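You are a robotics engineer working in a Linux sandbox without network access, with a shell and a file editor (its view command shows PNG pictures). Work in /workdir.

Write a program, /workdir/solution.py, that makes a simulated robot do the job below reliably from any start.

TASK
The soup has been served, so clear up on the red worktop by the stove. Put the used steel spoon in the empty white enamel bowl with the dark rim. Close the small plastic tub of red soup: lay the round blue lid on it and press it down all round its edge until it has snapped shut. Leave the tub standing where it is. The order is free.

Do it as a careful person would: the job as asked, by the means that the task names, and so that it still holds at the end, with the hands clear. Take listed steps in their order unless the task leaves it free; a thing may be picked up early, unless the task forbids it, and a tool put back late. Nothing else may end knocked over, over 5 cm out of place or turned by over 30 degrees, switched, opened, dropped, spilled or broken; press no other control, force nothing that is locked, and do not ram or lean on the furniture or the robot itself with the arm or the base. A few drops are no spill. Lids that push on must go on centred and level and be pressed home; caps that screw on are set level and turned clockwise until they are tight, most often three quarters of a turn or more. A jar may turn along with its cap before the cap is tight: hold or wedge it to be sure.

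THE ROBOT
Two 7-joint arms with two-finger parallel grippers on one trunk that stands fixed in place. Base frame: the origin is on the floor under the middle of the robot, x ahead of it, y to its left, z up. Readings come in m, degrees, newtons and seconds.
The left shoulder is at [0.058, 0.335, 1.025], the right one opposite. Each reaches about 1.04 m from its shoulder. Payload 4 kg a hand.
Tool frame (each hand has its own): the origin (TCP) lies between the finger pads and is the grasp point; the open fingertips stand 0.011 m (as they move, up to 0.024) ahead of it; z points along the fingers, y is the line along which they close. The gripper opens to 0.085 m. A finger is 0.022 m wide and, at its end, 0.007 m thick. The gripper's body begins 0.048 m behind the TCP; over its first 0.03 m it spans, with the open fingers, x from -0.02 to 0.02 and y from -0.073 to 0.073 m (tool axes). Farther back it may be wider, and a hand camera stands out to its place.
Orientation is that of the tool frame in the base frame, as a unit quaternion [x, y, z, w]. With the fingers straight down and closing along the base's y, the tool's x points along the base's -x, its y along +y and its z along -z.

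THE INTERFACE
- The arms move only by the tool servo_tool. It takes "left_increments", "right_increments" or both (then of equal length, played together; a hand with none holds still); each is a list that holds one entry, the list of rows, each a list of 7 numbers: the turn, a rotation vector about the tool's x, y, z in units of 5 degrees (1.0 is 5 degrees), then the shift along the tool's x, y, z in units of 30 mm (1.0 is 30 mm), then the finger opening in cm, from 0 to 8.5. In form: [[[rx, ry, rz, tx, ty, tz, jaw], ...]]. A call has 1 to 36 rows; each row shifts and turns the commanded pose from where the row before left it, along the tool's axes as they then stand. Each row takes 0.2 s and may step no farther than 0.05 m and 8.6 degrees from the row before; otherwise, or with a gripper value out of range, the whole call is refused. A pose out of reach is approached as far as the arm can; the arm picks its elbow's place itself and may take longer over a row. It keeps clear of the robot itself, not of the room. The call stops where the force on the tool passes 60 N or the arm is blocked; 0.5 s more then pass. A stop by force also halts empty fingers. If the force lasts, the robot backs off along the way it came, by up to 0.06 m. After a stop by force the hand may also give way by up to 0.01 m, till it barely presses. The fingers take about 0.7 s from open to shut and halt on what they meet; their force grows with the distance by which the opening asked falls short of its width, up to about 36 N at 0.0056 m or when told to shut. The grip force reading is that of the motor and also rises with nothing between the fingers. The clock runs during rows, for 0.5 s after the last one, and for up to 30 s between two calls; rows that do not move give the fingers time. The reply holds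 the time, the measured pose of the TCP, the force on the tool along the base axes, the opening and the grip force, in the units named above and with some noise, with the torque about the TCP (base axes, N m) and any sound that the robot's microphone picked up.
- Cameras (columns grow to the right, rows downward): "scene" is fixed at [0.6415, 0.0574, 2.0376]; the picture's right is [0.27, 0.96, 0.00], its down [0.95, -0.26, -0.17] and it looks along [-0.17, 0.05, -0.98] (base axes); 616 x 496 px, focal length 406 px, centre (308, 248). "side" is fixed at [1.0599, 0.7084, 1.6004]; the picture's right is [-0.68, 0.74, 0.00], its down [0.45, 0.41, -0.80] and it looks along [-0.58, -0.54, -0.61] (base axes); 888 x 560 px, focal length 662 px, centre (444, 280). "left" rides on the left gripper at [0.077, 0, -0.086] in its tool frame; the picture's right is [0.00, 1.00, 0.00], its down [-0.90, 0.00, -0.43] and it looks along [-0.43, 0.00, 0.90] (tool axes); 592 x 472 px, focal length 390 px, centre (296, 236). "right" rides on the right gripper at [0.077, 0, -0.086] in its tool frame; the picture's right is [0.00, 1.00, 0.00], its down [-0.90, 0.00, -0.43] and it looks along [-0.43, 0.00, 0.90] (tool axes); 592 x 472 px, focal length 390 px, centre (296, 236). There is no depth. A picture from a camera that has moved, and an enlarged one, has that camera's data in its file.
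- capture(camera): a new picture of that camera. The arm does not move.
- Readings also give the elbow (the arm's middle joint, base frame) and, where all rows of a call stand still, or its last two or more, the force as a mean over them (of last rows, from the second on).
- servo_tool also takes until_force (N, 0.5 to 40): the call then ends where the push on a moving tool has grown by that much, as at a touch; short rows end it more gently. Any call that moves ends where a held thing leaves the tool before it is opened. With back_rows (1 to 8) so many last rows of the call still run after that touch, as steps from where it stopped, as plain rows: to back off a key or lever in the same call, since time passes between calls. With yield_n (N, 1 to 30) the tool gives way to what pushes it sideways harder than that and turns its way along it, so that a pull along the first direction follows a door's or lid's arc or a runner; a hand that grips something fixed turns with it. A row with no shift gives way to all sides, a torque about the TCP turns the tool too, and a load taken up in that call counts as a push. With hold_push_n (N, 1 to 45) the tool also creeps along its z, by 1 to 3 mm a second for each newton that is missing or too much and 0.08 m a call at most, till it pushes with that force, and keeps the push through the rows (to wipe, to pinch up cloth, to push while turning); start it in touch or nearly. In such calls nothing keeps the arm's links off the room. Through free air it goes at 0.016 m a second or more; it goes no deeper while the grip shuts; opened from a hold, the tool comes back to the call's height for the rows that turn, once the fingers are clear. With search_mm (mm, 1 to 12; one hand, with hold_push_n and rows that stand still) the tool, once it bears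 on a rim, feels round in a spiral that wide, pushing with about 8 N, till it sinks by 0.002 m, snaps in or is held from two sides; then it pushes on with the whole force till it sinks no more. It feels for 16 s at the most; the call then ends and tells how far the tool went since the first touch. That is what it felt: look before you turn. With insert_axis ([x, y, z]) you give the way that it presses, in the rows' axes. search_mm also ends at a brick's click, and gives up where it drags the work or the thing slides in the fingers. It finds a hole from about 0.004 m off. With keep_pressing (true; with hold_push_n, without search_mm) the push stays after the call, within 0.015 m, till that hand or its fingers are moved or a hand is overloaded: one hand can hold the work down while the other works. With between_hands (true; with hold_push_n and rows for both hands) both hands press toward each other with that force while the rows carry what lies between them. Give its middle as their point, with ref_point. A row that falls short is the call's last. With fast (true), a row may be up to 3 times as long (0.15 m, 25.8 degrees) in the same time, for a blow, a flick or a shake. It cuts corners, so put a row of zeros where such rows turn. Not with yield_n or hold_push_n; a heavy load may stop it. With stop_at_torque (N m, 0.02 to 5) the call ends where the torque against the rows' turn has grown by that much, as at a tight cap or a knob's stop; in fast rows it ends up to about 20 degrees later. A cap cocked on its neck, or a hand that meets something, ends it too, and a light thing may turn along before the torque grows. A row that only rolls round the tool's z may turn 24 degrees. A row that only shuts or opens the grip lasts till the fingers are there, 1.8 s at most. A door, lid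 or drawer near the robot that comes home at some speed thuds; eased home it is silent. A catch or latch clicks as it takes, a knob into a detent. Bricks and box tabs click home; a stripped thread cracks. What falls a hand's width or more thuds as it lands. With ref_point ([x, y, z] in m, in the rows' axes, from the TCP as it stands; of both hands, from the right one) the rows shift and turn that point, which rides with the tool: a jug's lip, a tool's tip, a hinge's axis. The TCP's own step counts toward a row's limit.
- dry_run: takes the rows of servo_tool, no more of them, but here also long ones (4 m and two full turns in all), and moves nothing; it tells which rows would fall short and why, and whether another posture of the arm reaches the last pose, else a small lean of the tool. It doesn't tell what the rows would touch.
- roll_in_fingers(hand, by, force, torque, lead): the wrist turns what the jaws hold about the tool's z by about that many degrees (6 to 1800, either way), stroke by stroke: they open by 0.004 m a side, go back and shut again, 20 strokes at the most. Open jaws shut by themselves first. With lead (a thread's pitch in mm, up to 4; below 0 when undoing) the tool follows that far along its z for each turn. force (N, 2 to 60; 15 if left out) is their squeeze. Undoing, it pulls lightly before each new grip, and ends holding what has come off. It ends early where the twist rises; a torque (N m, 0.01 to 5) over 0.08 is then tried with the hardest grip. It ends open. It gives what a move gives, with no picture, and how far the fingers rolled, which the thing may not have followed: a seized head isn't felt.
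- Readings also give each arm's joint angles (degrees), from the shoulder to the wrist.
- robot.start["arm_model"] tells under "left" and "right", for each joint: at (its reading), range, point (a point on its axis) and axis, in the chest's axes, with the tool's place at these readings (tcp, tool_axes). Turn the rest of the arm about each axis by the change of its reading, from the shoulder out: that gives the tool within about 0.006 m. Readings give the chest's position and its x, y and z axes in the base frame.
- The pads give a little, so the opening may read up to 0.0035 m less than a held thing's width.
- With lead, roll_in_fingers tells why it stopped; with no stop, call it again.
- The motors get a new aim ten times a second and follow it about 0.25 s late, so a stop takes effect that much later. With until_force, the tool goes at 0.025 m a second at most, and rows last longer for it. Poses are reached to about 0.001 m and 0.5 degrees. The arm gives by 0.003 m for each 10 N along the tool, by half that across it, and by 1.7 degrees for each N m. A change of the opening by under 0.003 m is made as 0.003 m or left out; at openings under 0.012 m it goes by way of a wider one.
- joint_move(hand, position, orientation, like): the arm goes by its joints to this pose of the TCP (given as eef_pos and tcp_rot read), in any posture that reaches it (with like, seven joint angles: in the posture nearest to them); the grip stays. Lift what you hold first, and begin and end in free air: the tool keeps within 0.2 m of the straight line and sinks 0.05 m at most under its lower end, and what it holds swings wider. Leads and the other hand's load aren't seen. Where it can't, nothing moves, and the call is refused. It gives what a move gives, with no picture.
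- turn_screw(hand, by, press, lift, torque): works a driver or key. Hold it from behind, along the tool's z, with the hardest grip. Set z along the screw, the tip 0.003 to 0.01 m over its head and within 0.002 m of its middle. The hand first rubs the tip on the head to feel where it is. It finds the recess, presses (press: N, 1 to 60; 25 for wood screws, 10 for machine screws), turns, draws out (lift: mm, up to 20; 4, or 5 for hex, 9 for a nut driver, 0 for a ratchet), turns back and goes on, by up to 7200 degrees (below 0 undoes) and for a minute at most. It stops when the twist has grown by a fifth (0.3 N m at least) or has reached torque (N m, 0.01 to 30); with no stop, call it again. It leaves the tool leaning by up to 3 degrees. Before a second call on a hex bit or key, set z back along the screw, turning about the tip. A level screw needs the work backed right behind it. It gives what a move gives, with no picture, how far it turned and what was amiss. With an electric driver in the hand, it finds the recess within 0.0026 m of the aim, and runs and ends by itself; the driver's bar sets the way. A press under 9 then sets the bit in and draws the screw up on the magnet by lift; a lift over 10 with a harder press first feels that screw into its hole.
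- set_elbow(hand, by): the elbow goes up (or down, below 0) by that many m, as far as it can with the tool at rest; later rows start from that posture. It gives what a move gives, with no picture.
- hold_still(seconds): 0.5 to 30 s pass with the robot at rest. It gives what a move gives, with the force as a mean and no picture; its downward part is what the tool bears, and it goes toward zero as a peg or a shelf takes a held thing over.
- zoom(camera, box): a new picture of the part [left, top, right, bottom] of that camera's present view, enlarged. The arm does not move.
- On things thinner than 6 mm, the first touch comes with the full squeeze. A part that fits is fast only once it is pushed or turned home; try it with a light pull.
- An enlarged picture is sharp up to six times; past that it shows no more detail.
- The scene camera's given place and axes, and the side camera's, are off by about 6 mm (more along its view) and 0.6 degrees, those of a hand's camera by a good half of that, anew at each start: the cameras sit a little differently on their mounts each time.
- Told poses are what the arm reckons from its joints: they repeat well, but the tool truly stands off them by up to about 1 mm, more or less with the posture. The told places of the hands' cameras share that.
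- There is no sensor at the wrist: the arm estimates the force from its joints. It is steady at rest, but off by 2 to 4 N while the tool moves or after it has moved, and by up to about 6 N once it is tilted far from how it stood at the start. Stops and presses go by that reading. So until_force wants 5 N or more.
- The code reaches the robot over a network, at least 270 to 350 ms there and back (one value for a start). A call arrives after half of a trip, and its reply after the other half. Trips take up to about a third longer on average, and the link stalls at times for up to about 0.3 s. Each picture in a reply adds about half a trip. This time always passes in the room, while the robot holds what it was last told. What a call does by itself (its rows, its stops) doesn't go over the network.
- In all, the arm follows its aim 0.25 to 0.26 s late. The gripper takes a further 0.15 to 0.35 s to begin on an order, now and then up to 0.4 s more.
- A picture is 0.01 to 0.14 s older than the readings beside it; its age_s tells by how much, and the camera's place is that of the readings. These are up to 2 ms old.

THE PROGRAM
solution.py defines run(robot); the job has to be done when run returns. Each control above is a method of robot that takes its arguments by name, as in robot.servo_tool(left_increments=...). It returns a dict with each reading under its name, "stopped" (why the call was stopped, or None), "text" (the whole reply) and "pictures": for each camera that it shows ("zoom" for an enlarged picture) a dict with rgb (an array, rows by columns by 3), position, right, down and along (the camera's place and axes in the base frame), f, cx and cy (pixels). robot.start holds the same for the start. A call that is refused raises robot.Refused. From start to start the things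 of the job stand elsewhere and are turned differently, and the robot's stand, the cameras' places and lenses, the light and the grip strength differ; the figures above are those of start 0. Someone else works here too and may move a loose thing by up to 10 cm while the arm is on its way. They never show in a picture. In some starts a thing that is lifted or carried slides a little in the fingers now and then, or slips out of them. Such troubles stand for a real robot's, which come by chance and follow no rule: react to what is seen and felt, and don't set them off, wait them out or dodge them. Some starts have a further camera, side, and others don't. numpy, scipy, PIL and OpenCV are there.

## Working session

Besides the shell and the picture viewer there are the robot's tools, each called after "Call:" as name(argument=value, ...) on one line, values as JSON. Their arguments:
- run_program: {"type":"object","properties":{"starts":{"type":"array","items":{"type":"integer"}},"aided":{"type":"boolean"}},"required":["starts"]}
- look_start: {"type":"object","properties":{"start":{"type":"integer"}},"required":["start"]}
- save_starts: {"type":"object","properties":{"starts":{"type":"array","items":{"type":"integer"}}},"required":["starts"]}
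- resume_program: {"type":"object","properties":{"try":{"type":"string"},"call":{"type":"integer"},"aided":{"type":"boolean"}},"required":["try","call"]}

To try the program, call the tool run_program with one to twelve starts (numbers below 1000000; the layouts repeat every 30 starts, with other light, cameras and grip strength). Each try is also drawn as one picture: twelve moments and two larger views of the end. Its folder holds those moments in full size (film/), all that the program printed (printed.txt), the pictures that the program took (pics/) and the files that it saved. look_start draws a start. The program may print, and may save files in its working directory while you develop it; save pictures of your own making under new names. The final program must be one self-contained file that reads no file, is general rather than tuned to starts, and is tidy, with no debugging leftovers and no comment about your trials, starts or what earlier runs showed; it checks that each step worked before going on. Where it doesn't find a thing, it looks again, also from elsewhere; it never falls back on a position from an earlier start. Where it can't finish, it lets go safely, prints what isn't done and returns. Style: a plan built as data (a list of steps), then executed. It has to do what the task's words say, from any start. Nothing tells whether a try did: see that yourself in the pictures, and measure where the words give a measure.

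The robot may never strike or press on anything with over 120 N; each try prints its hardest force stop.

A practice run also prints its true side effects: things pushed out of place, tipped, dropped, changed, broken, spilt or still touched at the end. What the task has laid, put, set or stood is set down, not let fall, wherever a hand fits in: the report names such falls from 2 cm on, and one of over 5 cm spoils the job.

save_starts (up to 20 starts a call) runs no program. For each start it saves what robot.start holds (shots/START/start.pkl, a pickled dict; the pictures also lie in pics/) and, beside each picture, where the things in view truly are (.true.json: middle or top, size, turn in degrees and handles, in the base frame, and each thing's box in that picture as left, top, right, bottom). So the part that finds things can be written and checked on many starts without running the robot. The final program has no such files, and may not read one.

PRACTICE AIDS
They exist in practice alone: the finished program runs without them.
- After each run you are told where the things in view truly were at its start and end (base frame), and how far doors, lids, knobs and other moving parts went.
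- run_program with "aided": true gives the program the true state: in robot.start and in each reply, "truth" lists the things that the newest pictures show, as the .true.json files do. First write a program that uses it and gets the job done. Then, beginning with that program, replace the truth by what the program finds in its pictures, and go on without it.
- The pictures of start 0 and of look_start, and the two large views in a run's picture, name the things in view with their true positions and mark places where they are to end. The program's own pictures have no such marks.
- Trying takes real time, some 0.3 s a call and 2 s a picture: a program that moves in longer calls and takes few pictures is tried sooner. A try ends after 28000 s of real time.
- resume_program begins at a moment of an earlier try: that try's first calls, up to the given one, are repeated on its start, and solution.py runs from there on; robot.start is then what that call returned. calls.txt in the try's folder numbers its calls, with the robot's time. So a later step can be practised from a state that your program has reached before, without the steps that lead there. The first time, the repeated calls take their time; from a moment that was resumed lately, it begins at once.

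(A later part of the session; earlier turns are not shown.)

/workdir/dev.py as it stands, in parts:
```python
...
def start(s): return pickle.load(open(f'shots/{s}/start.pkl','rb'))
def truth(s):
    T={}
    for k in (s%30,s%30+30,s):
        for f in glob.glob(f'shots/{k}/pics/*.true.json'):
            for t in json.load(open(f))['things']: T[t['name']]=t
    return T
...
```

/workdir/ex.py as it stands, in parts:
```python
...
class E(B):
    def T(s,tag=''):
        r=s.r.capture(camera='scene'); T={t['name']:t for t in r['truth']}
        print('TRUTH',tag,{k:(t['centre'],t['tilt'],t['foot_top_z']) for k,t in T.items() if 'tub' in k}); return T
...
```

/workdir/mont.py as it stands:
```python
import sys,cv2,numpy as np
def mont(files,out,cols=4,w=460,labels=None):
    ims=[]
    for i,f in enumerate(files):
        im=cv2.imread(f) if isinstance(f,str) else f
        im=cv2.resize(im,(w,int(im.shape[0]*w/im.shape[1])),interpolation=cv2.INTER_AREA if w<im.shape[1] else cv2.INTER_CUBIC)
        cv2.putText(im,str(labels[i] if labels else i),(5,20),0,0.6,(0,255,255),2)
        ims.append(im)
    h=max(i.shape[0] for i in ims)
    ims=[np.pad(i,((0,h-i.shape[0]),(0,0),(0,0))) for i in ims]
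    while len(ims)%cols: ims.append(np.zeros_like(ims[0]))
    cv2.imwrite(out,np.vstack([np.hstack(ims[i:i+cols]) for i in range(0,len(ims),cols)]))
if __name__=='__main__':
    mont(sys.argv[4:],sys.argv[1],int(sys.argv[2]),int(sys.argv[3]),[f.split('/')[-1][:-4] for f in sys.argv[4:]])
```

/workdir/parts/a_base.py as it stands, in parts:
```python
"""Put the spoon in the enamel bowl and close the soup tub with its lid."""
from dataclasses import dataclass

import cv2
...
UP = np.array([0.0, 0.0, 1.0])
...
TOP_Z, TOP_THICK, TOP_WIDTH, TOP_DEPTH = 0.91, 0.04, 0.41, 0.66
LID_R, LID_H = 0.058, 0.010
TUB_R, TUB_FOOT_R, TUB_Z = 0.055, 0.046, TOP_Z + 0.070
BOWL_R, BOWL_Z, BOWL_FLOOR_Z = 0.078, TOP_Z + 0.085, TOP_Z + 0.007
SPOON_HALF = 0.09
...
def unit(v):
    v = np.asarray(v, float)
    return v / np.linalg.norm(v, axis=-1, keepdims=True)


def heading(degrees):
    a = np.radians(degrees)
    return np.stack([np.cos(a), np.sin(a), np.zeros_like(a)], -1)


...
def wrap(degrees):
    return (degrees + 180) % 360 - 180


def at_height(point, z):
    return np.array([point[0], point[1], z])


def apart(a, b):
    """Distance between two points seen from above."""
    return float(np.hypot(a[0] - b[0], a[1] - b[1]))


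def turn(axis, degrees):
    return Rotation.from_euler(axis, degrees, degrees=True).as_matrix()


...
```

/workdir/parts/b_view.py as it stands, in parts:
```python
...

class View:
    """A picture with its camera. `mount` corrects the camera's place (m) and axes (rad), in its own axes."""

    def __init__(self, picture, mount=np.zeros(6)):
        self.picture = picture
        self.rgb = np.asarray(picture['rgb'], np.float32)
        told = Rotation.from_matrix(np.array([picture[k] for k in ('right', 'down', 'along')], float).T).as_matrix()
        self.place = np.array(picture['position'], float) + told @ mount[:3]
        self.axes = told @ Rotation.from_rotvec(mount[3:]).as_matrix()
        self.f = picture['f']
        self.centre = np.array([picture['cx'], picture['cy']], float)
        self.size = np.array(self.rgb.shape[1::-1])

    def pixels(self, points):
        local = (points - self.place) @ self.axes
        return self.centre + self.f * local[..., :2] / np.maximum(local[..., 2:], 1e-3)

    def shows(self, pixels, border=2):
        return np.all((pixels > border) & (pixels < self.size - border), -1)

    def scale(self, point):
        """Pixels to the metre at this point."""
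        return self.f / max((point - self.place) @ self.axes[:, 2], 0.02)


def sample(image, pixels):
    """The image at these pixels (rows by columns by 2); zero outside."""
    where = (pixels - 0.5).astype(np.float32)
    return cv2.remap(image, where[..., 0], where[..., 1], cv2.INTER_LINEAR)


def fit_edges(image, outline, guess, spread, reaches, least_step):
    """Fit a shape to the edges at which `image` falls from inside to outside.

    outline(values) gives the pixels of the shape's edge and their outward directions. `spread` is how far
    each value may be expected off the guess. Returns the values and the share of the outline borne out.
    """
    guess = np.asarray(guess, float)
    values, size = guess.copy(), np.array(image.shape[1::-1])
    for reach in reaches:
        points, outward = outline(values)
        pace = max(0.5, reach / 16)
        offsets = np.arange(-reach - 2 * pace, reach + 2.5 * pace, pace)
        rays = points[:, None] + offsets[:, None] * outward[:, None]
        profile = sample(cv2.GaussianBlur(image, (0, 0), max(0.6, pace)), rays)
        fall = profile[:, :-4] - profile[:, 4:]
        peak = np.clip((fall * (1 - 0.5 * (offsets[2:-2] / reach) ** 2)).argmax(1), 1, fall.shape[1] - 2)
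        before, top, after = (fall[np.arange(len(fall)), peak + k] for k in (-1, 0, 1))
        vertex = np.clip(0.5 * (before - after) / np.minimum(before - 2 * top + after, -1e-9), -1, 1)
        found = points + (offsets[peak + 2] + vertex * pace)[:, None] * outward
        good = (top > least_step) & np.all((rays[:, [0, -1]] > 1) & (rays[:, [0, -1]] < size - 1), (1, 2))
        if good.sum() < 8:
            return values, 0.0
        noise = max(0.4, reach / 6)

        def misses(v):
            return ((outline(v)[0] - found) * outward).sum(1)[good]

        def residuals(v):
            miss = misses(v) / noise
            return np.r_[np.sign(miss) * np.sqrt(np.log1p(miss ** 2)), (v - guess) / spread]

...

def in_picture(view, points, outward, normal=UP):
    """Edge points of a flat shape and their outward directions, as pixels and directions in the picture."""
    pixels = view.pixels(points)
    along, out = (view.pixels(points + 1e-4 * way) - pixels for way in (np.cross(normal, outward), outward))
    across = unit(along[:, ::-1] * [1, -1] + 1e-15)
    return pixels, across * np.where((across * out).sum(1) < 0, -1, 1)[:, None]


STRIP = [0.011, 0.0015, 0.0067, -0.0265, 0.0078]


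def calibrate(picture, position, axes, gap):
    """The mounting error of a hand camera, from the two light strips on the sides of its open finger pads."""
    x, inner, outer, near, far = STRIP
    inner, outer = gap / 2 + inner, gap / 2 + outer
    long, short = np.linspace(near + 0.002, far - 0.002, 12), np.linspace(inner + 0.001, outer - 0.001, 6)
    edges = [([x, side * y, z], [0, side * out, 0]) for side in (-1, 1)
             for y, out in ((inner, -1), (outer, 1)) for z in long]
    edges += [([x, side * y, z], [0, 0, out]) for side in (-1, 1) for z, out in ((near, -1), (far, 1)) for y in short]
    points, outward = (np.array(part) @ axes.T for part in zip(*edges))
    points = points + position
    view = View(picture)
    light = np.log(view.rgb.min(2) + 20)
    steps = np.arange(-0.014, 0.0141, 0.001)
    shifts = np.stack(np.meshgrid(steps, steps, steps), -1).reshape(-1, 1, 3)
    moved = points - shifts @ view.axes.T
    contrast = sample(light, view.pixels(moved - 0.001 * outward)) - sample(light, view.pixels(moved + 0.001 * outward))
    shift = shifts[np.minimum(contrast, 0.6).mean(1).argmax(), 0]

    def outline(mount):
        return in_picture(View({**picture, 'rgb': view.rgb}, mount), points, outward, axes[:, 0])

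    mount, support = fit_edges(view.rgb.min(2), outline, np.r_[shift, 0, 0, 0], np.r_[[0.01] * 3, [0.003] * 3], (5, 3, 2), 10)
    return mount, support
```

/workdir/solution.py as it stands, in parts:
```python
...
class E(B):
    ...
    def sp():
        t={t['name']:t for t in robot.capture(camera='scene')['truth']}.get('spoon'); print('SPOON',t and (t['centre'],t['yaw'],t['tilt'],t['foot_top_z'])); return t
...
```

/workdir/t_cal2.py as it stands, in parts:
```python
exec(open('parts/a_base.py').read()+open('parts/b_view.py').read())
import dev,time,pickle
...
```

```bash
cd /workdir; python3 - <<'E'
s=open('parts/b_view.py').read()
a=s.index('        noise = max(0.4'); b=s.index('def in_picture')
s=s[:a]+'''        miss = ((found - points) * outward).sum(1)[good]
        slope = np.stack([((outline(values + 1e-4 * step)[0] - points) * outward).sum(1)[good] * 1e4
                          for step in np.diag(spread)], 1)
        noise, change = max(0.4, reach / 5), np.zeros(len(values))
        for width in np.geomspace(reach, noise, 10):
            weighted = slope.T / (width ** 2 + (miss - slope @ change) ** 2)
            change = np.linalg.solve(weighted @ slope + np.eye(len(values)), weighted @ miss - (values - guess) / spread)
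        values = values + change * spread
    return values, float((np.abs(miss - slope @ change) < max(1.0, 0.4 * reach)).sum() / len(good))


'''+s[b:]
s=s.replace("    guess = np.asarray(guess, float)\n","    guess, spread = np.asarray(guess, float), np.asarray(spread, float)\n")
open('parts/b_view.py','w').write(s)
E
sed -i '/least_squares/d' parts/a_base.py; time python3 t_cal2.py
cat > t_col.py <<'E'
exec(open('parts/a_base.py').read()+open('parts/b_view.py').read())
import dev
np.set_printoptions(suppress=True,linewidth=200,precision=2)
for s in range(40):
    d=dev.start(s); T=dev.truth(s); v=View(d['pictures']['scene']); o=[]
    def col(P,r=0.01):
        P=np.array(P)+r*heading(np.arange(0,360,30.)); c=np.median(sample(v.rgb,v.pixels(P[None]))[0],0); return '%3d %.2f %.2f'%(c.sum(),c[0]/c.sum(),c[2]/c.sum())
    tub=np.array(T['soup tub']['centre']); bowl=np.array(T['enamel bowl']['centre']); sp=np.array(T['spoon']['centre'])
    print(s,'soup',col(at_height(tub,0.955)),'| bowl',col(at_height(bowl,0.97)),'| top',col(at_height((sp+tub)/2,.91),.03),'| lid',col(T['soup tub lid']['centre']) if 'soup tub lid' in T else '','| floor',col([0.5,-0.25,0.91],.05))
E
python3 t_col.py
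```

```text
32 left [-1.4 -0.6  6.1  0.1  0.1 -0.   0.9 -0.2  0.  -0.2 -0.3  0.3  0.8 -0.3
  0.  -0.1 -0.1  0.1 -0.3]
[-0.17 -0.24 -0.43 -0.05 -0.03  0.01  1.   -0.15 -0.04 -0.11 -0.07 -0.12 -0.12 -0.14 -0.   -0.1   0.03 -0.1  -0.08]
[-0.2   0.09 -0.69 -0.03 -0.03  0.01  1.   -0.2   0.   -0.1  -0.1  -0.2  -0.2  -0.15  0.   -0.1   0.   -0.2  -0.1 ]
[2.08 2.35 3.61 0.18 0.12 0.19 0.01 0.15 0.16 0.15 0.13 0.26 0.3  0.14 0.16 0.15 0.36 0.25 0.29]
0 soup 168 0.79 0.02 | bowl 291 0.34 0.31 | top 161 0.50 0.24 | lid 222 0.22 0.45 | floor 247 0.45 0.22
1 soup 172 0.79 0.03 | bowl 210 0.35 0.31 | top 124 0.63 0.16 | lid 217 0.21 0.46 | floor 259 0.44 0.23
2 soup 203 0.74 0.06 | bowl 229 0.36 0.29 | top 174 0.57 0.19 | lid 258 0.23 0.44 | floor 284 0.46 0.21
3 soup 187 0.80 0.02 | bowl 272 0.35 0.31 | top 231 0.23 0.45 | lid 244 0.22 0.46 | floor 266 0.45 0.22
4 soup 314 0.54 0.20 | bowl 172 0.36 0.30 | top 160 0.55 0.21 | lid 244 0.23 0.45 | floor 306 0.45 0.21
5 soup 136 0.77 0.06 | bowl 145 0.35 0.30 | top 100 0.63 0.16 | lid 151 0.21 0.47 | floor 236 0.42 0.25
6 soup 221 0.77 0.04 | bowl 346 0.34 0.31 | top 202 0.57 0.20 | lid 264 0.21 0.46 | floor 357 0.42 0.25
7 soup 197 0.74 0.06 | bowl 227 0.35 0.31 | top 131 0.58 0.18 | lid 223 0.22 0.46 | floor 307 0.42 0.24
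8 soup 207 0.79 0.03 | bowl 255 0.35 0.31 | top 177 0.60 0.19 | lid 266 0.23 0.44 | floor 323 0.45 0.22
9 soup 313 0.57 0.18 | bowl 236 0.38 0.28 | top 158 0.59 0.18 | lid 245 0.25 0.42 | floor 294 0.48 0.20
10 soup 168 0.81 0.02 | bowl 210 0.36 0.30 | top 128 0.62 0.17 | lid 213 0.22 0.45 | floor 274 0.45 0.22
11 soup 246 0.59 0.16 | bowl 191 0.37 0.29 | top 127 0.61 0.17 | lid 205 0.23 0.44 | floor 253 0.46 0.20
12 soup 186 0.79 0.03 | bowl 258 0.34 0.32 | top 151 0.60 0.19 | lid 250 0.22 0.45 | floor 282 0.45 0.22
13 soup 333 0.55 0.19 | bowl 266 0.37 0.29 | top 185 0.58 0.18 | lid 262 0.24 0.42 | floor 328 0.47 0.20
14 soup 210 0.79 0.03 | bowl 310 0.35 0.30 | top 191 0.56 0.20 | lid 282 0.23 0.44 | floor 299 0.45 0.22
15 soup 229 0.75 0.04 | bowl 272 0.35 0.30 | top 179 0.59 0.18 | lid 287 0.22 0.45 | floor 322 0.44 0.23
16 soup 184 0.79 0.03 | bowl 258 0.35 0.31 | top 159 0.58 0.19 | lid 240 0.22 0.46 | floor 300 0.43 0.24
17 soup 232 0.71 0.09 | bowl 258 0.38 0.28 | top 175 0.60 0.18 | lid 250 0.25 0.43 | floor 320 0.47 0.21
18 soup 169 0.82 0.01 | bowl 271 0.37 0.30 | top 130 0.64 0.15 | lid 208 0.24 0.44 | floor 303 0.44 0.23
19 soup 174 0.80 0.02 | bowl 206 0.37 0.30 | top 128 0.64 0.16 | lid  | floor 244 0.47 0.20
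20 soup 203 0.80 0.02 | bowl 319 0.36 0.30 | top 182 0.60 0.18 | lid 250 0.24 0.43 | floor 338 0.44 0.23
21 soup 222 0.79 0.02 | bowl 311 0.35 0.31 | top 179 0.59 0.18 | lid 289 0.23 0.45 | floor 321 0.46 0.21
22 soup 194 0.80 0.02 | bowl 270 0.35 0.31 | top 150 0.61 0.17 | lid  | floor 280 0.45 0.22
23 soup 205 0.80 0.02 | bowl 243 0.36 0.30 | top 165 0.61 0.17 | lid 282 0.23 0.44 | floor 304 0.45 0.22
24 soup 212 0.66 0.12 | bowl 191 0.35 0.30 | top 140 0.55 0.20 | lid 219 0.22 0.45 | floor 266 0.45 0.21
25 soup 208 0.78 0.03 | bowl 278 0.34 0.31 | top 179 0.57 0.20 | lid 284 0.22 0.45 | floor 306 0.43 0.24
26 soup 217 0.79 0.03 | bowl 339 0.35 0.31 | top 190 0.59 0.19 | lid 292 0.23 0.44 | floor 350 0.45 0.22
27 soup 318 0.55 0.19 | bowl 299 0.36 0.30 | top 162 0.53 0.21 | lid 258 0.23 0.44 | floor 296 0.46 0.21
28 soup 283 0.62 0.15 | bowl 318 0.36 0.31 | top 180 0.56 0.20 | lid 260 0.24 0.44 | floor 311 0.47 0.21
29 soup 176 0.79 0.03 | bowl 213 0.34 0.31 | top 126 0.61 0.18 | lid  | floor 271 0.45 0.22
30 soup 203 0.80 0.02 | bowl 351 0.36 0.30 | top 202 0.50 0.23 | lid 267 0.24 0.43 | floor 318 0.46 0.21
31 soup 340 0.60 0.15 | bowl 355 0.35 0.31 | top 194 0.61 0.17 | lid 295 0.22 0.45 | floor 353 0.43 0.24
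32 soup 181 0.72 0.09 | bowl 222 0.36 0.30 | top 147 0.61 0.18 | lid 219 0.22 0.46 | floor 310 0.43 0.24
33 soup 193 0.80 0.02 | bowl 274 0.37 0.29 | top 231 0.26 0.42 | lid 252 0.24 0.43 | floor 295 0.47 0.20
34 soup 192 0.79 0.02 | bowl 271 0.35 0.30 | top 180 0.56 0.20 | lid 251 0.23 0.44 | floor 300 0.45 0.22
35 soup 267 0.69 0.09 | bowl 334 0.34 0.31 | top 171 0.61 0.17 | lid 287 0.21 0.46 | floor 352 0.44 0.22
36 soup 177 0.80 0.03 | bowl 250 0.35 0.30 | top 161 0.56 0.20 | lid 212 0.21 0.47 | floor 268 0.43 0.23
37 soup 182 0.79 0.03 | bowl 246 0.33 0.32 | top 149 0.54 0.21 | lid 246 0.20 0.47 | floor 264 0.43 0.23
38 soup 196 0.80 0.02 | bowl 281 0.36 0.30 | top 165 0.61 0.17 | lid 258 0.23 0.44 | floor 305 0.45 0.22
39 soup 207 0.81 0.02 | bowl 267 0.38 0.28 | top 165 0.61 0.17 | lid 251 0.25 0.43 | floor 325 0.46 0.22
real	1m26.793s
user	0m59.672s
sys	0m28.549s
```

```bash
cd /workdir; python3 - <<'E'
s=open('parts/b_view.py').read()
a=s.index('def in_picture')
open('parts/b_view.py','w').write(s[:a]+'''def in_picture(view, points, outward, normal=UP):
    """Edge points of a flat shape and their outward directions, as pixels and directions in the picture."""
    pixels = view.pixels(points)
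    along, out = (view.pixels(points + 1e-4 * way) - pixels for way in (np.cross(normal, outward), outward))
    across = unit(along[:, ::-1] * [1, -1] + 1e-15)
    return pixels, across * np.where((across * out).sum(1) < 0, -1, 1)[:, None]


def contrast(view, image, points, outward, most):
    """For each row of edge points, how much higher `image` is just inside than just outside (0 to 1)."""
    scores = []
    for rows in np.array_split(np.arange(len(points)), len(points) // 2000 + 1):
        way = outward if outward.ndim == 2 else outward[rows]
        inside, outside = view.pixels(points[rows] - way), view.pixels(points[rows] + way)
        step = np.clip((sample(image, inside) - sample(image, outside)) / most, -0.5, 1)
        scores.append((step * view.shows(inside) * view.shows(outside)).mean(1))
    return np.concatenate(scores)


def grid(*ranges):
    return np.stack(np.meshgrid(*(np.arange(*r) for r in ranges)), -1).reshape(-1, len(ranges))


def calibrate(picture, position, axes, gap):
    """The mounting error of a hand camera, from the light strips on the sides of its open finger pads."""
    x, inner, outer, near, far = 0.011, gap / 2 + 0.0015, gap / 2 + 0.0067, -0.0265, 0.0078
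    long, short = np.linspace(near + 0.002, far - 0.002, 12), np.linspace(inner + 0.001, outer - 0.001, 6)
    edges = [([x, side * y, z], [0, side * out, 0]) for side in (-1, 1)
             for y, out in ((inner, -1), (outer, 1)) for z in long]
    edges += [([x, side * y, z], [0, 0, out]) for side in (-1, 1) for z, out in ((near, -1), (far, 1)) for y in short]
    points, outward = (np.array(part) @ axes.T for part in zip(*edges))
    points = points + position
    view = View(picture)
    shifts = grid((-0.009, 0.0091, 0.001), (-0.009, 0.0091, 0.001), (-0.014, 0.0141, 0.002))
    scores = contrast(view, np.log(view.pale + 20), points - (shifts @ view.axes.T)[:, None], 0.0012 * outward, 0.6)
    mount, support = fit_edges(view.pale, lambda m: in_picture(view.remounted(m), points, outward, axes[:, 0]),
                               np.r_[shifts[scores.argmax()], 0, 0, 0], [0.01] * 3 + [0.003] * 3, (6, 3, 2), 10)
    return mount if support > 0.8 else None
''')
s=open('parts/b_view.py').read()
a=s.index('class View'); b=s.index('    def pixels')
s=s[:a]+'''class View:
    """A picture with its camera, and the colour measures that tell the things apart."""

    def __init__(self, picture):
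        red, green, blue = cv2.split(np.asarray(picture['rgb'], np.float32))
        total = red + green + blue + 20
        self.pale = np.minimum(np.minimum(red, green), blue)
        self.blue = blue - red
        self.warm = (red - green) / total
        self.worktop = (red - 2 * green + blue - 2 * np.abs(green - blue)) / total
        self.place = np.array(picture['position'], float)
        self.axes = Rotation.from_matrix(np.array([picture[k] for k in ('right', 'down', 'along')]).T).as_matrix()
        self.f = picture['f']
        self.centre = np.array([picture['cx'], picture['cy']], float)
        self.size = np.array(red.shape[::-1])

    def remounted(self, mount):
        """The same picture with the camera shifted (m) and turned (rad) in its own axes."""
        other = copy.copy(self)
        other.place = self.place + self.axes @ mount[:3]
        other.axes = self.axes @ Rotation.from_rotvec(mount[3:]).as_matrix()
        return other

'''+s[b:]
open('parts/b_view.py','w').write(s)
s=open('parts/a_base.py').read()
s=s.replace("from dataclasses import dataclass\n","import copy\nfrom dataclasses import dataclass\n")
open('parts/a_base.py','w').write(s)
E
cat > parts/c_find.py <<'E'


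# ---------------------------------------------------------------- finding things

@dataclass
class Worktop:
    """Its front corner on the free side; `u` runs from there to the wall and `v` to the stove."""
    corner: np.ndarray
    azimuth: float

    @property
    def u(self):
        return heading(self.azimuth)

    @property
    def v(self):
        return heading(self.azimuth + 90)

    def local(self, points):
        return (points - self.corner) @ turn('z', self.azimuth)

    def places(self, z, pace):
        """Places all over the worktop, at height z."""
        uv = grid((-0.02, TOP_DEPTH - 0.1, pace), (-0.02, TOP_WIDTH + 0.03, pace))
        return at_height(self.corner, z) + uv @ np.array([self.u, self.v])


@dataclass
class Spoon:
    centre: np.ndarray
    azimuth: float  # toward its head

    def point(self, along):
        return self.centre + along * heading(self.azimuth)


def worktop_edges(view, corner, azimuth, count):
    """The front and free edges as the camera sees them: the slab's lower edge where it sees the slab's side."""
    u, v = heading(azimuth), heading(azimuth + 90)
    along = np.r_[np.linspace(0.01, 0.38, count)[:, None] * v, np.linspace(0.01, 0.42, count)[:, None] * u]
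    outward = np.repeat([-u, -v], count, 0)
    points = corner[..., None, :] + along
    return points - TOP_THICK * UP * (((view.place - points) * outward).sum(-1, keepdims=True) > 0), outward


def find_worktop(view, near=None):
    if near is None:
        corners = grid((0.2, 0.8, 0.01), (-0.35, 0.3, 0.01), (TOP_Z, 1, 1))
        smooth, best = cv2.GaussianBlur(view.worktop, (0, 0), 1.5), -1
        for azimuth in range(-70, -19, 5):
            points, outward = worktop_edges(view, corners, azimuth, 16)
            scores = contrast(view, smooth, points, 0.012 * outward, 0.2)
            if scores.max() > best:
                best, near = scores.max(), Worktop(corners[scores.argmax()], azimuth)
    wide = 0.025 * view.scale(near.corner)
    values, support = fit_edges(view.worktop, lambda w: in_picture(view, *worktop_edges(view, at_height(w, TOP_Z), w[2], 40)),
                                [*near.corner[:2], near.azimuth], [0.02, 0.02, 1.5], (wide, wide / 2, 4, 3), 0.06)
    return (Worktop(at_height(values, TOP_Z), values[2]) if support > 0.3 else None), support


def round_edge(view, top, radius, foot_radius, height, count, normal=UP):
    """The outline of a round thing whose top is centred at `top`: its foot where the camera sees its side."""
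    first = unit(np.cross([0, 1, 0], normal))
    ring = heading(np.arange(count) * 360 / count)[:, :2] @ np.array([first, np.cross(normal, first)])
    upper = top[..., None, :] + radius * ring
    facing = ((view.place - upper) * (height * ring - (radius - foot_radius) * normal)).sum(-1, keepdims=True) > 0
    return upper + facing * ((foot_radius - radius) * ring - height * normal), ring


def find_round(view, image, shape, places, step, accept):
    """The top's centre of an upright round thing at which `image` falls by about `step` outward."""
    points, ring = round_edge(view, places, *shape, 32)
    scores = contrast(view, cv2.GaussianBlur(image, (0, 0), 0.7), points, 0.003 * ring, step)
    for _ in range(4):
        guess = places[scores.argmax()]
        wide = max(3, 0.006 * view.scale(guess))
        values, support = fit_edges(image, lambda c: in_picture(view, *round_edge(view, at_height(c, guess[2]), *shape, 90)),
                                    guess[:2], [0.01, 0.01], (wide, 3, 2.5), step / 3)
        centre = at_height(values, guess[2])
        inside = view.pixels(centre + grid((0.15, 0.9, 0.1), (1, 2))[:, :1, None] * shape[0] * ring)
        if support > 0.45 and accept(lambda measure: sample(measure, inside)[view.shows(inside)]):
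            return centre, support
        scores[np.linalg.norm(places - guess, axis=1) < 0.03] = -1
    return None, support


def find_lid(view, top, z=TOP_Z + LID_H):
    return find_round(view, view.blue, (LID_R, LID_R, LID_H), top.places(z, 0.004), 60,
                      lambda inside: (inside(view.blue) > 15).mean() > 0.5)


def find_tub(view, top):
    return find_round(view, view.pale, (TUB_R, TUB_FOOT_R, TUB_Z - TOP_Z), top.places(TUB_Z, 0.004), 50,
                      lambda inside: (inside(view.warm) > 0.2).mean() > 0.12)


def find_bowl(view, top):
    return find_round(view, np.log(view.pale + 15), (BOWL_R - 0.003, BOWL_R - 0.003, 0), top.places(BOWL_Z, 0.003), 0.7,
                      lambda inside: ((np.abs(inside(view.warm)) < 0.1) & (inside(view.pale) > 25)).mean() > 0.7)


# Along the spoon from its middle, half its width there, and the height of its edge.
SPOON_SHAPE = np.array([(s, np.interp(s, (-0.078, 0.032), (0.009, 0.003)), 0.002) for s in np.linspace(-0.078, 0.028, 16)]
                       + [(0.061 - 0.0295 * np.cos(a), 0.019 * np.sin(a), 0.008) for a in np.radians(np.arange(30, 170, 15))])


def spoon_edge(view, values):
    side = np.r_[[(-SPOON_HALF, 0.0035, 0.002), (-0.085, 0.007, 0.002)], SPOON_SHAPE]
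    edge = np.r_[side, side[::-1] * [1, -1, 1]]
    outward = unit(np.cross(UP, np.roll(edge, -1, 0) - np.roll(edge, 1, 0)))
    axes = turn('z', values[2])
    return in_picture(view, at_height(values, TOP_Z) + edge @ axes.T, outward @ axes.T)


def find_spoon(view, top):
    """The spoon lying on the worktop: a grey shape with red on both sides all along."""
    warm = cv2.GaussianBlur(view.warm, (0, 0), 0.6)

    def redness(points):
        pixels = view.pixels(points)
        return np.where(view.shows(pixels), sample(warm, pixels), 0.1)

    places = top.places(TOP_Z, 0.002)
    places = places[redness(places.reshape(-1, 1, 3)[:, :, :] + 0.002 * UP).ravel() < 0.22] if len(places) < 32000 else \
        np.concatenate([p[redness(p[None] + 0.002 * UP)[0] < 0.22] for p in np.array_split(places, 8)])
    around = np.concatenate([redness(p[:, None] + 0.018 * heading(np.arange(0, 360, 30))) for p in np.array_split(places, 8)])
    places = places[np.median(around, 1) > 0.2]
    if not len(places):
        return None, 0
    best = (-1,)
    for azimuth in range(0, 360, 4):
        middle, left, right = (redness(places[:, None] + ((SPOON_SHAPE + [0, 0.006, 0]) * [1, side, 1]) @ turn('z', azimuth).T)
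                               for side in (0, 1, -1))
        wide = [redness(places[:, None] + (SPOON_SHAPE * [1, side, 1]) @ turn('z', azimuth).T) for side in (0.5, -0.5)]
        scores = np.clip((np.minimum(left, right) - (middle + sum(wide)) / 3) / 0.15, -0.3, 1).mean(1)
        best = max(best, (scores.max(), *places[scores.argmax(), :2], azimuth))
    wide = max(3, 0.005 * view.scale(at_height(best[1:], TOP_Z)))
    values, support = fit_edges(-view.warm, lambda v: spoon_edge(view, v), best[1:], [0.005, 0.005, 4], (wide, 3, 3), 0.05)
    return (Spoon(at_height(values, TOP_Z), values[2]) if best[0] > 0.35 else None), (best[0], support)
E
cat > t_find.py <<'E'
import sys
exec(''.join(open(f'parts/{p}.py').read() for p in('a_base','b_view','c_find')))
import dev,time,pickle
np.set_printoptions(suppress=True,linewidth=200,precision=1)
cam=sys.argv[1]; tops={}
for s in range(int(sys.argv[2]),int(sys.argv[3])):
    d=dev.start(s); T=dev.truth(s); v=View(d['pictures'][cam]); t=time.time()
    top,sup=find_worktop(View(d['pictures']['scene']) if cam!='side' else v)
    o='%d top %s %.1f %.2f (%.1fs)'%(s,np.round(top.corner[:2]*1000),top.azimuth,sup,time.time()-t) if top else '%d NO TOP %.2f'%(s,sup)
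    if top is None: top=find_worktop(View(d['pictures']['scene']))[0]
    if cam in('left','right'):
        v=v.remounted(calibrate(d['pictures'][cam],np.array(d[cam+'_eef_pos']),Rotation.from_quat(d[cam+'_tcp_rot']).as_matrix(),d[cam+'_finger_gap']))
    for n,f in(('soup tub lid',find_lid),('soup tub',find_tub),('enamel bowl',find_bowl)):
        t=time.time(); c,sup=f(v,top)
        o+=' | %s %s %.2f'%(n[-3:],'--' if c is None else (c-T[n]['centre'])[:2]*1000 if n in T else c[:2]*1000,sup)
    t=time.time(); sp,sup=find_spoon(v,top)
    o+=' | sp %s %s (%.1fs)'%('--' if sp is None else np.r_[(sp.centre-T['spoon']['centre'])[:2]*1000,wrap(sp.azimuth-T['spoon']['yaw'])],np.round(np.array(sup)*100),time.time()-t)
    print(o,flush=True)
E
export OMP_NUM_THREADS=1 OPENBLAS_NUM_THREADS=1; time python3 t_find.py scene 0 40
```

```text
0 top [491. -16.] -44.7 0.89 (0.6s) | lid [-6.7  1.5] 1.00 | tub [-7.2  1.3] 1.00 | owl [-3.3  0.4] 0.51 | sp [-5.3  1.1 -1.3] [94. 89.] (7.3s)
1 top [430.  -4.] -44.6 0.97 (0.8s) | lid [-0.6 16.5] 0.98 | tub [ 1.9 15.7] 0.79 | owl -- 0.24 | sp [-0.2 21.1  0.4] [100.  98.] (7.5s)
2 top [427. -91.] -45.6 0.94 (0.6s) | lid [-4.5 -5.4] 1.00 | tub [-6.5 -5.4] 1.00 | owl [-2.5 -6.8] 0.87 | sp [-2.3 -5.5 -0.7] [ 98. 100.] (10.1s)
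3 top [477. -62.] -44.9 1.00 (0.6s) | lid [10.8 -6.9] 1.00 | tub [10.9 -6.8] 0.98 | owl [ 9.6 -5.4] 0.46 | sp [10.2 -6.6 -0.5] [100.  89.] (5.4s)
4 top [414.  32.] -45.1 0.81 (0.6s) | lid [19.9 10.7] 1.00 | tub [19.7 12.2] 0.98 | owl [21.  10.1] 0.56 | sp [20.  10.7  0.6] [99. 79.] (7.0s)
5 top [522. -27.] -44.3 0.94 (0.6s) | lid [12.   3.8] 1.00 | tub [14.2  5.2] 0.86 | owl [13.4  5.8] 0.73 | sp [9.  4.5 0.7] [100.  98.] (5.6s)
6 top [492. -22.] -45.1 0.96 (0.6s) | lid [-17.4   3.2] 0.99 | tub [-19.6   4.1] 1.00 | owl [-17.   3.] 0.99 | sp [-17.9   1.7   0.2] [90. 88.] (4.8s)
7 top [476. -60.] -44.8 0.94 (0.6s) | lid [ 4.3 -1.5] 1.00 | tub [5.3 0.8] 0.91 | owl [6.4 0.4] 0.52 | sp [ 4.2 -0.9  0.7] [100.  80.] (4.3s)
8 top [423. -21.] -45.2 0.93 (0.6s) | lid [-5.1 -5.3] 1.00 | tub [-3.9 -5.8] 1.00 | owl [-2.5 -4.7] 0.52 | sp [-3.8 -4.  -0. ] [100. 100.] (6.7s)
9 top [462. -43.] -44.8 1.00 (0.6s) | lid [-2.7 10.2] 1.00 | tub [-2.3 11.1] 1.00 | owl [-1.9 10.9] 0.90 | sp [-3.8 10.7  0.4] [100. 100.] (10.0s)
10 top [514. -24.] -44.8 1.00 (0.6s) | lid [ 8.3 -1.4] 1.00 | tub [8.  0.3] 1.00 | owl [ 7.9 -0.8] 0.90 | sp [ 7.2 -2.5 -0.7] [100.  98.] (5.8s)
11 top [470.  20.] -45.4 0.90 (0.6s) | lid [ 4.7 -0.3] 1.00 | tub [ 4.5 -0.6] 1.00 | owl [ 7.3 -2.3] 0.60 | sp [ 6.9 -0.4 -0.1] [100. 100.] (5.9s)
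12 top [456. -50.] -45.3 0.99 (0.6s) | lid [-7.9  1.1] 1.00 | tub [-7.6  0.3] 0.97 | owl -- 0.16 | sp [-5.9  2.  -0.6] [100. 100.] (5.3s)
13 top [473. -49.] -44.6 0.81 (0.5s) | lid [6.1 4.5] 1.00 | tub [4.  8.4] 1.00 | owl [1.  3.9] 1.00 | sp [ 1.8  0.7 -0.1] [94. 95.] (8.7s)
14 top [465. -70.] -45.0 0.89 (0.6s) | lid [ -1.6 -14.9] 1.00 | tub [ -1.4 -14.5] 1.00 | owl [ -0.  -15.7] 0.79 | sp [ -0.6 -16.   -0.3] [100. 100.] (7.6s)
15 top [475. -49.] -44.7 1.00 (0.6s) | lid [5.  9.2] 1.00 | tub [4.5 9.3] 1.00 | owl [ 9.5 10.2] 0.60 | sp [5.9 9.7 0.6] [100.  91.] (6.0s)
16 top [392. -55.] -44.7 0.95 (0.6s) | lid [-6.2  1.4] 1.00 | tub [-7.3  3.6] 1.00 | owl [-7.7  2.4] 0.88 | sp [-9.1  0.6  0.3] [88. 73.] (5.2s)
17 top [324. -49.] -45.3 0.81 (0.6s) | lid [-0.7  1.6] 1.00 | tub [-1.3  0.8] 0.91 | owl -- 0.30 | sp [ 1.1  1.4 -0.3] [91. 62.] (6.9s)
18 top [436. -16.] -45.4 0.91 (0.7s) | lid [2.7 5.2] 0.99 | tub [1.9 3.3] 0.99 | owl -- 0.21 | sp [ 4.5  5.1 -0.4] [100.  98.] (5.0s)
19 top [507. -24.] -44.3 0.97 (0.5s) | lid [ 711.  -100.1] 1.00 | tub [6.2 1.2] 1.00 | owl [3.1 0.8] 0.99 | sp [ 1.5 -1.6  0.4] [100. 100.] (6.2s)
20 top [428. -16.] -45.3 0.89 (0.9s) | lid [-3.7  1.9] 1.00 | tub [-4.1  1. ] 0.98 | owl [-1.6  1.5] 0.46 | sp [-2.6  0.9 -0.3] [100.  93.] (7.7s)
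21 top [456. -42.] -45.2 0.85 (0.8s) | lid [-8.1  8.1] 1.00 | tub [-8.   7.1] 0.99 | owl [-6.2  6.6] 0.47 | sp [-5.9  7.5 -0.3] [100.  89.] (7.7s)
22 top [483. -53.] -45.2 0.93 (0.8s) | lid [ 664.2 -111. ] 1.00 | tub [10.2  4.1] 1.00 | owl [12.5  0.7] 0.99 | sp [13.5  0.3  0. ] [100. 100.] (7.3s)
23 top [464. -47.] -44.5 1.00 (0.9s) | lid [-3.3 10.9] 1.00 | tub [-4.5 13.1] 1.00 | owl [-4.3 12.3] 0.88 | sp [-5.1 10.4  1.4] [96. 80.] (9.4s)
24 top [475. -61.] -44.8 0.91 (0.8s) | lid [ 7.5 -7.4] 1.00 | tub [ 7.9 -5.3] 1.00 | owl [ 6.4 -5.3] 0.99 | sp [ 5.3 -9.1  0.4] [ 99. 100.] (5.7s)
25 top [475. -58.] -44.7 1.00 (0.6s) | lid [ 5.  -0.3] 1.00 | tub [3.5 1.3] 1.00 | owl [4.6 0.3] 0.93 | sp [ 2.3 -2.4 -0.3] [89. 84.] (5.2s)
26 top [457. -53.] -44.5 0.93 (0.6s) | lid [-9.3  2.3] 1.00 | tub [-8.6  4.8] 1.00 | owl [-8.6  5.2] 0.61 | sp [-10.4   3.1   0.5] [99. 95.] (6.0s)
27 top [436. -78.] -45.1 0.88 (0.8s) | lid [3.9 9.6] 0.99 | tub [ 2.8 10.9] 1.00 | owl [3.6 6.7] 0.90 | sp [ 3.3  7.4 -0.6] [100.  98.] (6.8s)
28 top [460. -46.] -44.6 0.78 (0.6s) | lid [-4.8  6.2] 1.00 | tub [-5.2  8.4] 1.00 | owl [-7.   5.8] 0.83 | sp [-6.6  4.9  0.1] [94. 95.] (7.7s)
29 top [500. -13.] -45.0 0.86 (0.6s) | lid [698.6 -88. ] 1.00 | tub [-2.   3.2] 1.00 | owl [-1.8  2.7] 0.46 | sp [-0.7  2.3  0.5] [100.  93.] (5.4s)
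30 top [493. -15.] -44.6 0.90 (0.9s) | lid [-7.8  2.7] 1.00 | tub [-7.5  4. ] 1.00 | owl [-6.7  3.6] 0.69 | sp [-8.5  3.5 -0.3] [ 96. 100.] (8.9s)
31 top [434. -24.] -45.0 0.96 (0.6s) | lid [-5.1  0.3] 1.00 | tub [-6.5  1.8] 1.00 | owl [-5.9  0. ] 0.80 | sp [-4.3 -1.4  0.4] [100.  88.] (5.0s)
32 top [437. -87.] -45.6 0.97 (0.6s) | lid [-1.9  6.2] 0.97 | tub [-6.4  8.7] 0.96 | owl [-2.8  3.2] 0.97 | sp [ 0.2  3.6 -0.7] [100.  89.] (4.6s)
33 top [468. -47.] -44.9 0.99 (0.7s) | lid [4.4 5.1] 1.00 | tub [5.  4.9] 0.91 | owl -- 0.21 | sp [ 3.9  5.9 -0.4] [100.  98.] (7.6s)
34 top [387.   6.] -44.8 0.94 (0.6s) | lid [ -5.4 -12.2] 0.99 | tub [ -3.5 -12.6] 1.00 | owl -- 0.17 | sp [ -4.9 -10.1   0.6] [100.  98.] (7.8s)
35 top [494.   3.] -44.3 0.97 (0.7s) | lid [-9. 26.] 1.00 | tub [-8.6 26.5] 1.00 | owl [-7.9 28.3] 0.79 | sp [-9.  27.9  0.5] [100.  98.] (7.8s)
36 top [510. -34.] -44.9 0.91 (0.6s) | lid [ 1.1 -6.8] 1.00 | tub [ 0.6 -7. ] 0.99 | owl [ 4.3 -7.2] 0.54 | sp [ 2.2 -7.1  0.3] [90. 82.] (5.1s)
37 top [477. -60.] -45.2 0.94 (0.6s) | lid [ 6.3 -2.7] 1.00 | tub [ 5.7 -2.6] 0.99 | owl [ 8.9 -3.4] 0.61 | sp [ 8.2 -2.  -0.4] [100.  93.] (5.4s)
38 top [415. -22.] -44.6 0.94 (0.5s) | lid [-12.2  -4.2] 1.00 | tub [-12.   -2.7] 1.00 | owl [-13.2  -2.6] 0.80 | sp [-13.4  -3.8   0.2] [100.  98.] (9.5s)
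39 top [472. -47.] -44.8 1.00 (0.7s) | lid [2.2 9.8] 1.00 | tub [ 1.2 10.9] 1.00 | owl [0.8 9.2] 0.80 | sp [1.4 9.1 0.1] [100. 100.] (6.4s)
real	5m41.753s
user	5m32.228s
sys	0m17.895s
```

```bash
cd /workdir; cat > t_b.py <<'E'
exec(''.join(open(f'parts/{p}.py').read() for p in('a_base','b_view','c_find')))
import dev
from mont import mont
ims=[];lab=[]
for s,cam in [(1,'scene'),(12,'scene'),(17,'scene'),(18,'scene'),(6,'scene'),(0,'side'),(1,'side'),(2,'side')]:
    d=dev.start(s); T=dev.truth(s); c=d['pictures'][cam]; c={k:(np.array(v) if isinstance(v,list) else v) for k,v in c.items()}
    b=at_height(T['enamel bowl']['centre'],BOWL_Z)
    X,Y=np.meshgrid(np.arange(-.11,.11,.0005),np.arange(.11,-.11,-.0005))
    v=View(c); im=sample(c['rgb'],v.pixels(b+np.stack([X,Y,0*X],-1)))[...,::-1].copy()
    ims.append(im); lab.append(f"{s} {cam} {T['enamel bowl']['yaw']}")
mont(ims,'tmp/a.png',4,440,lab)
E
python3 t_b.py
```

```text
(no output)
```

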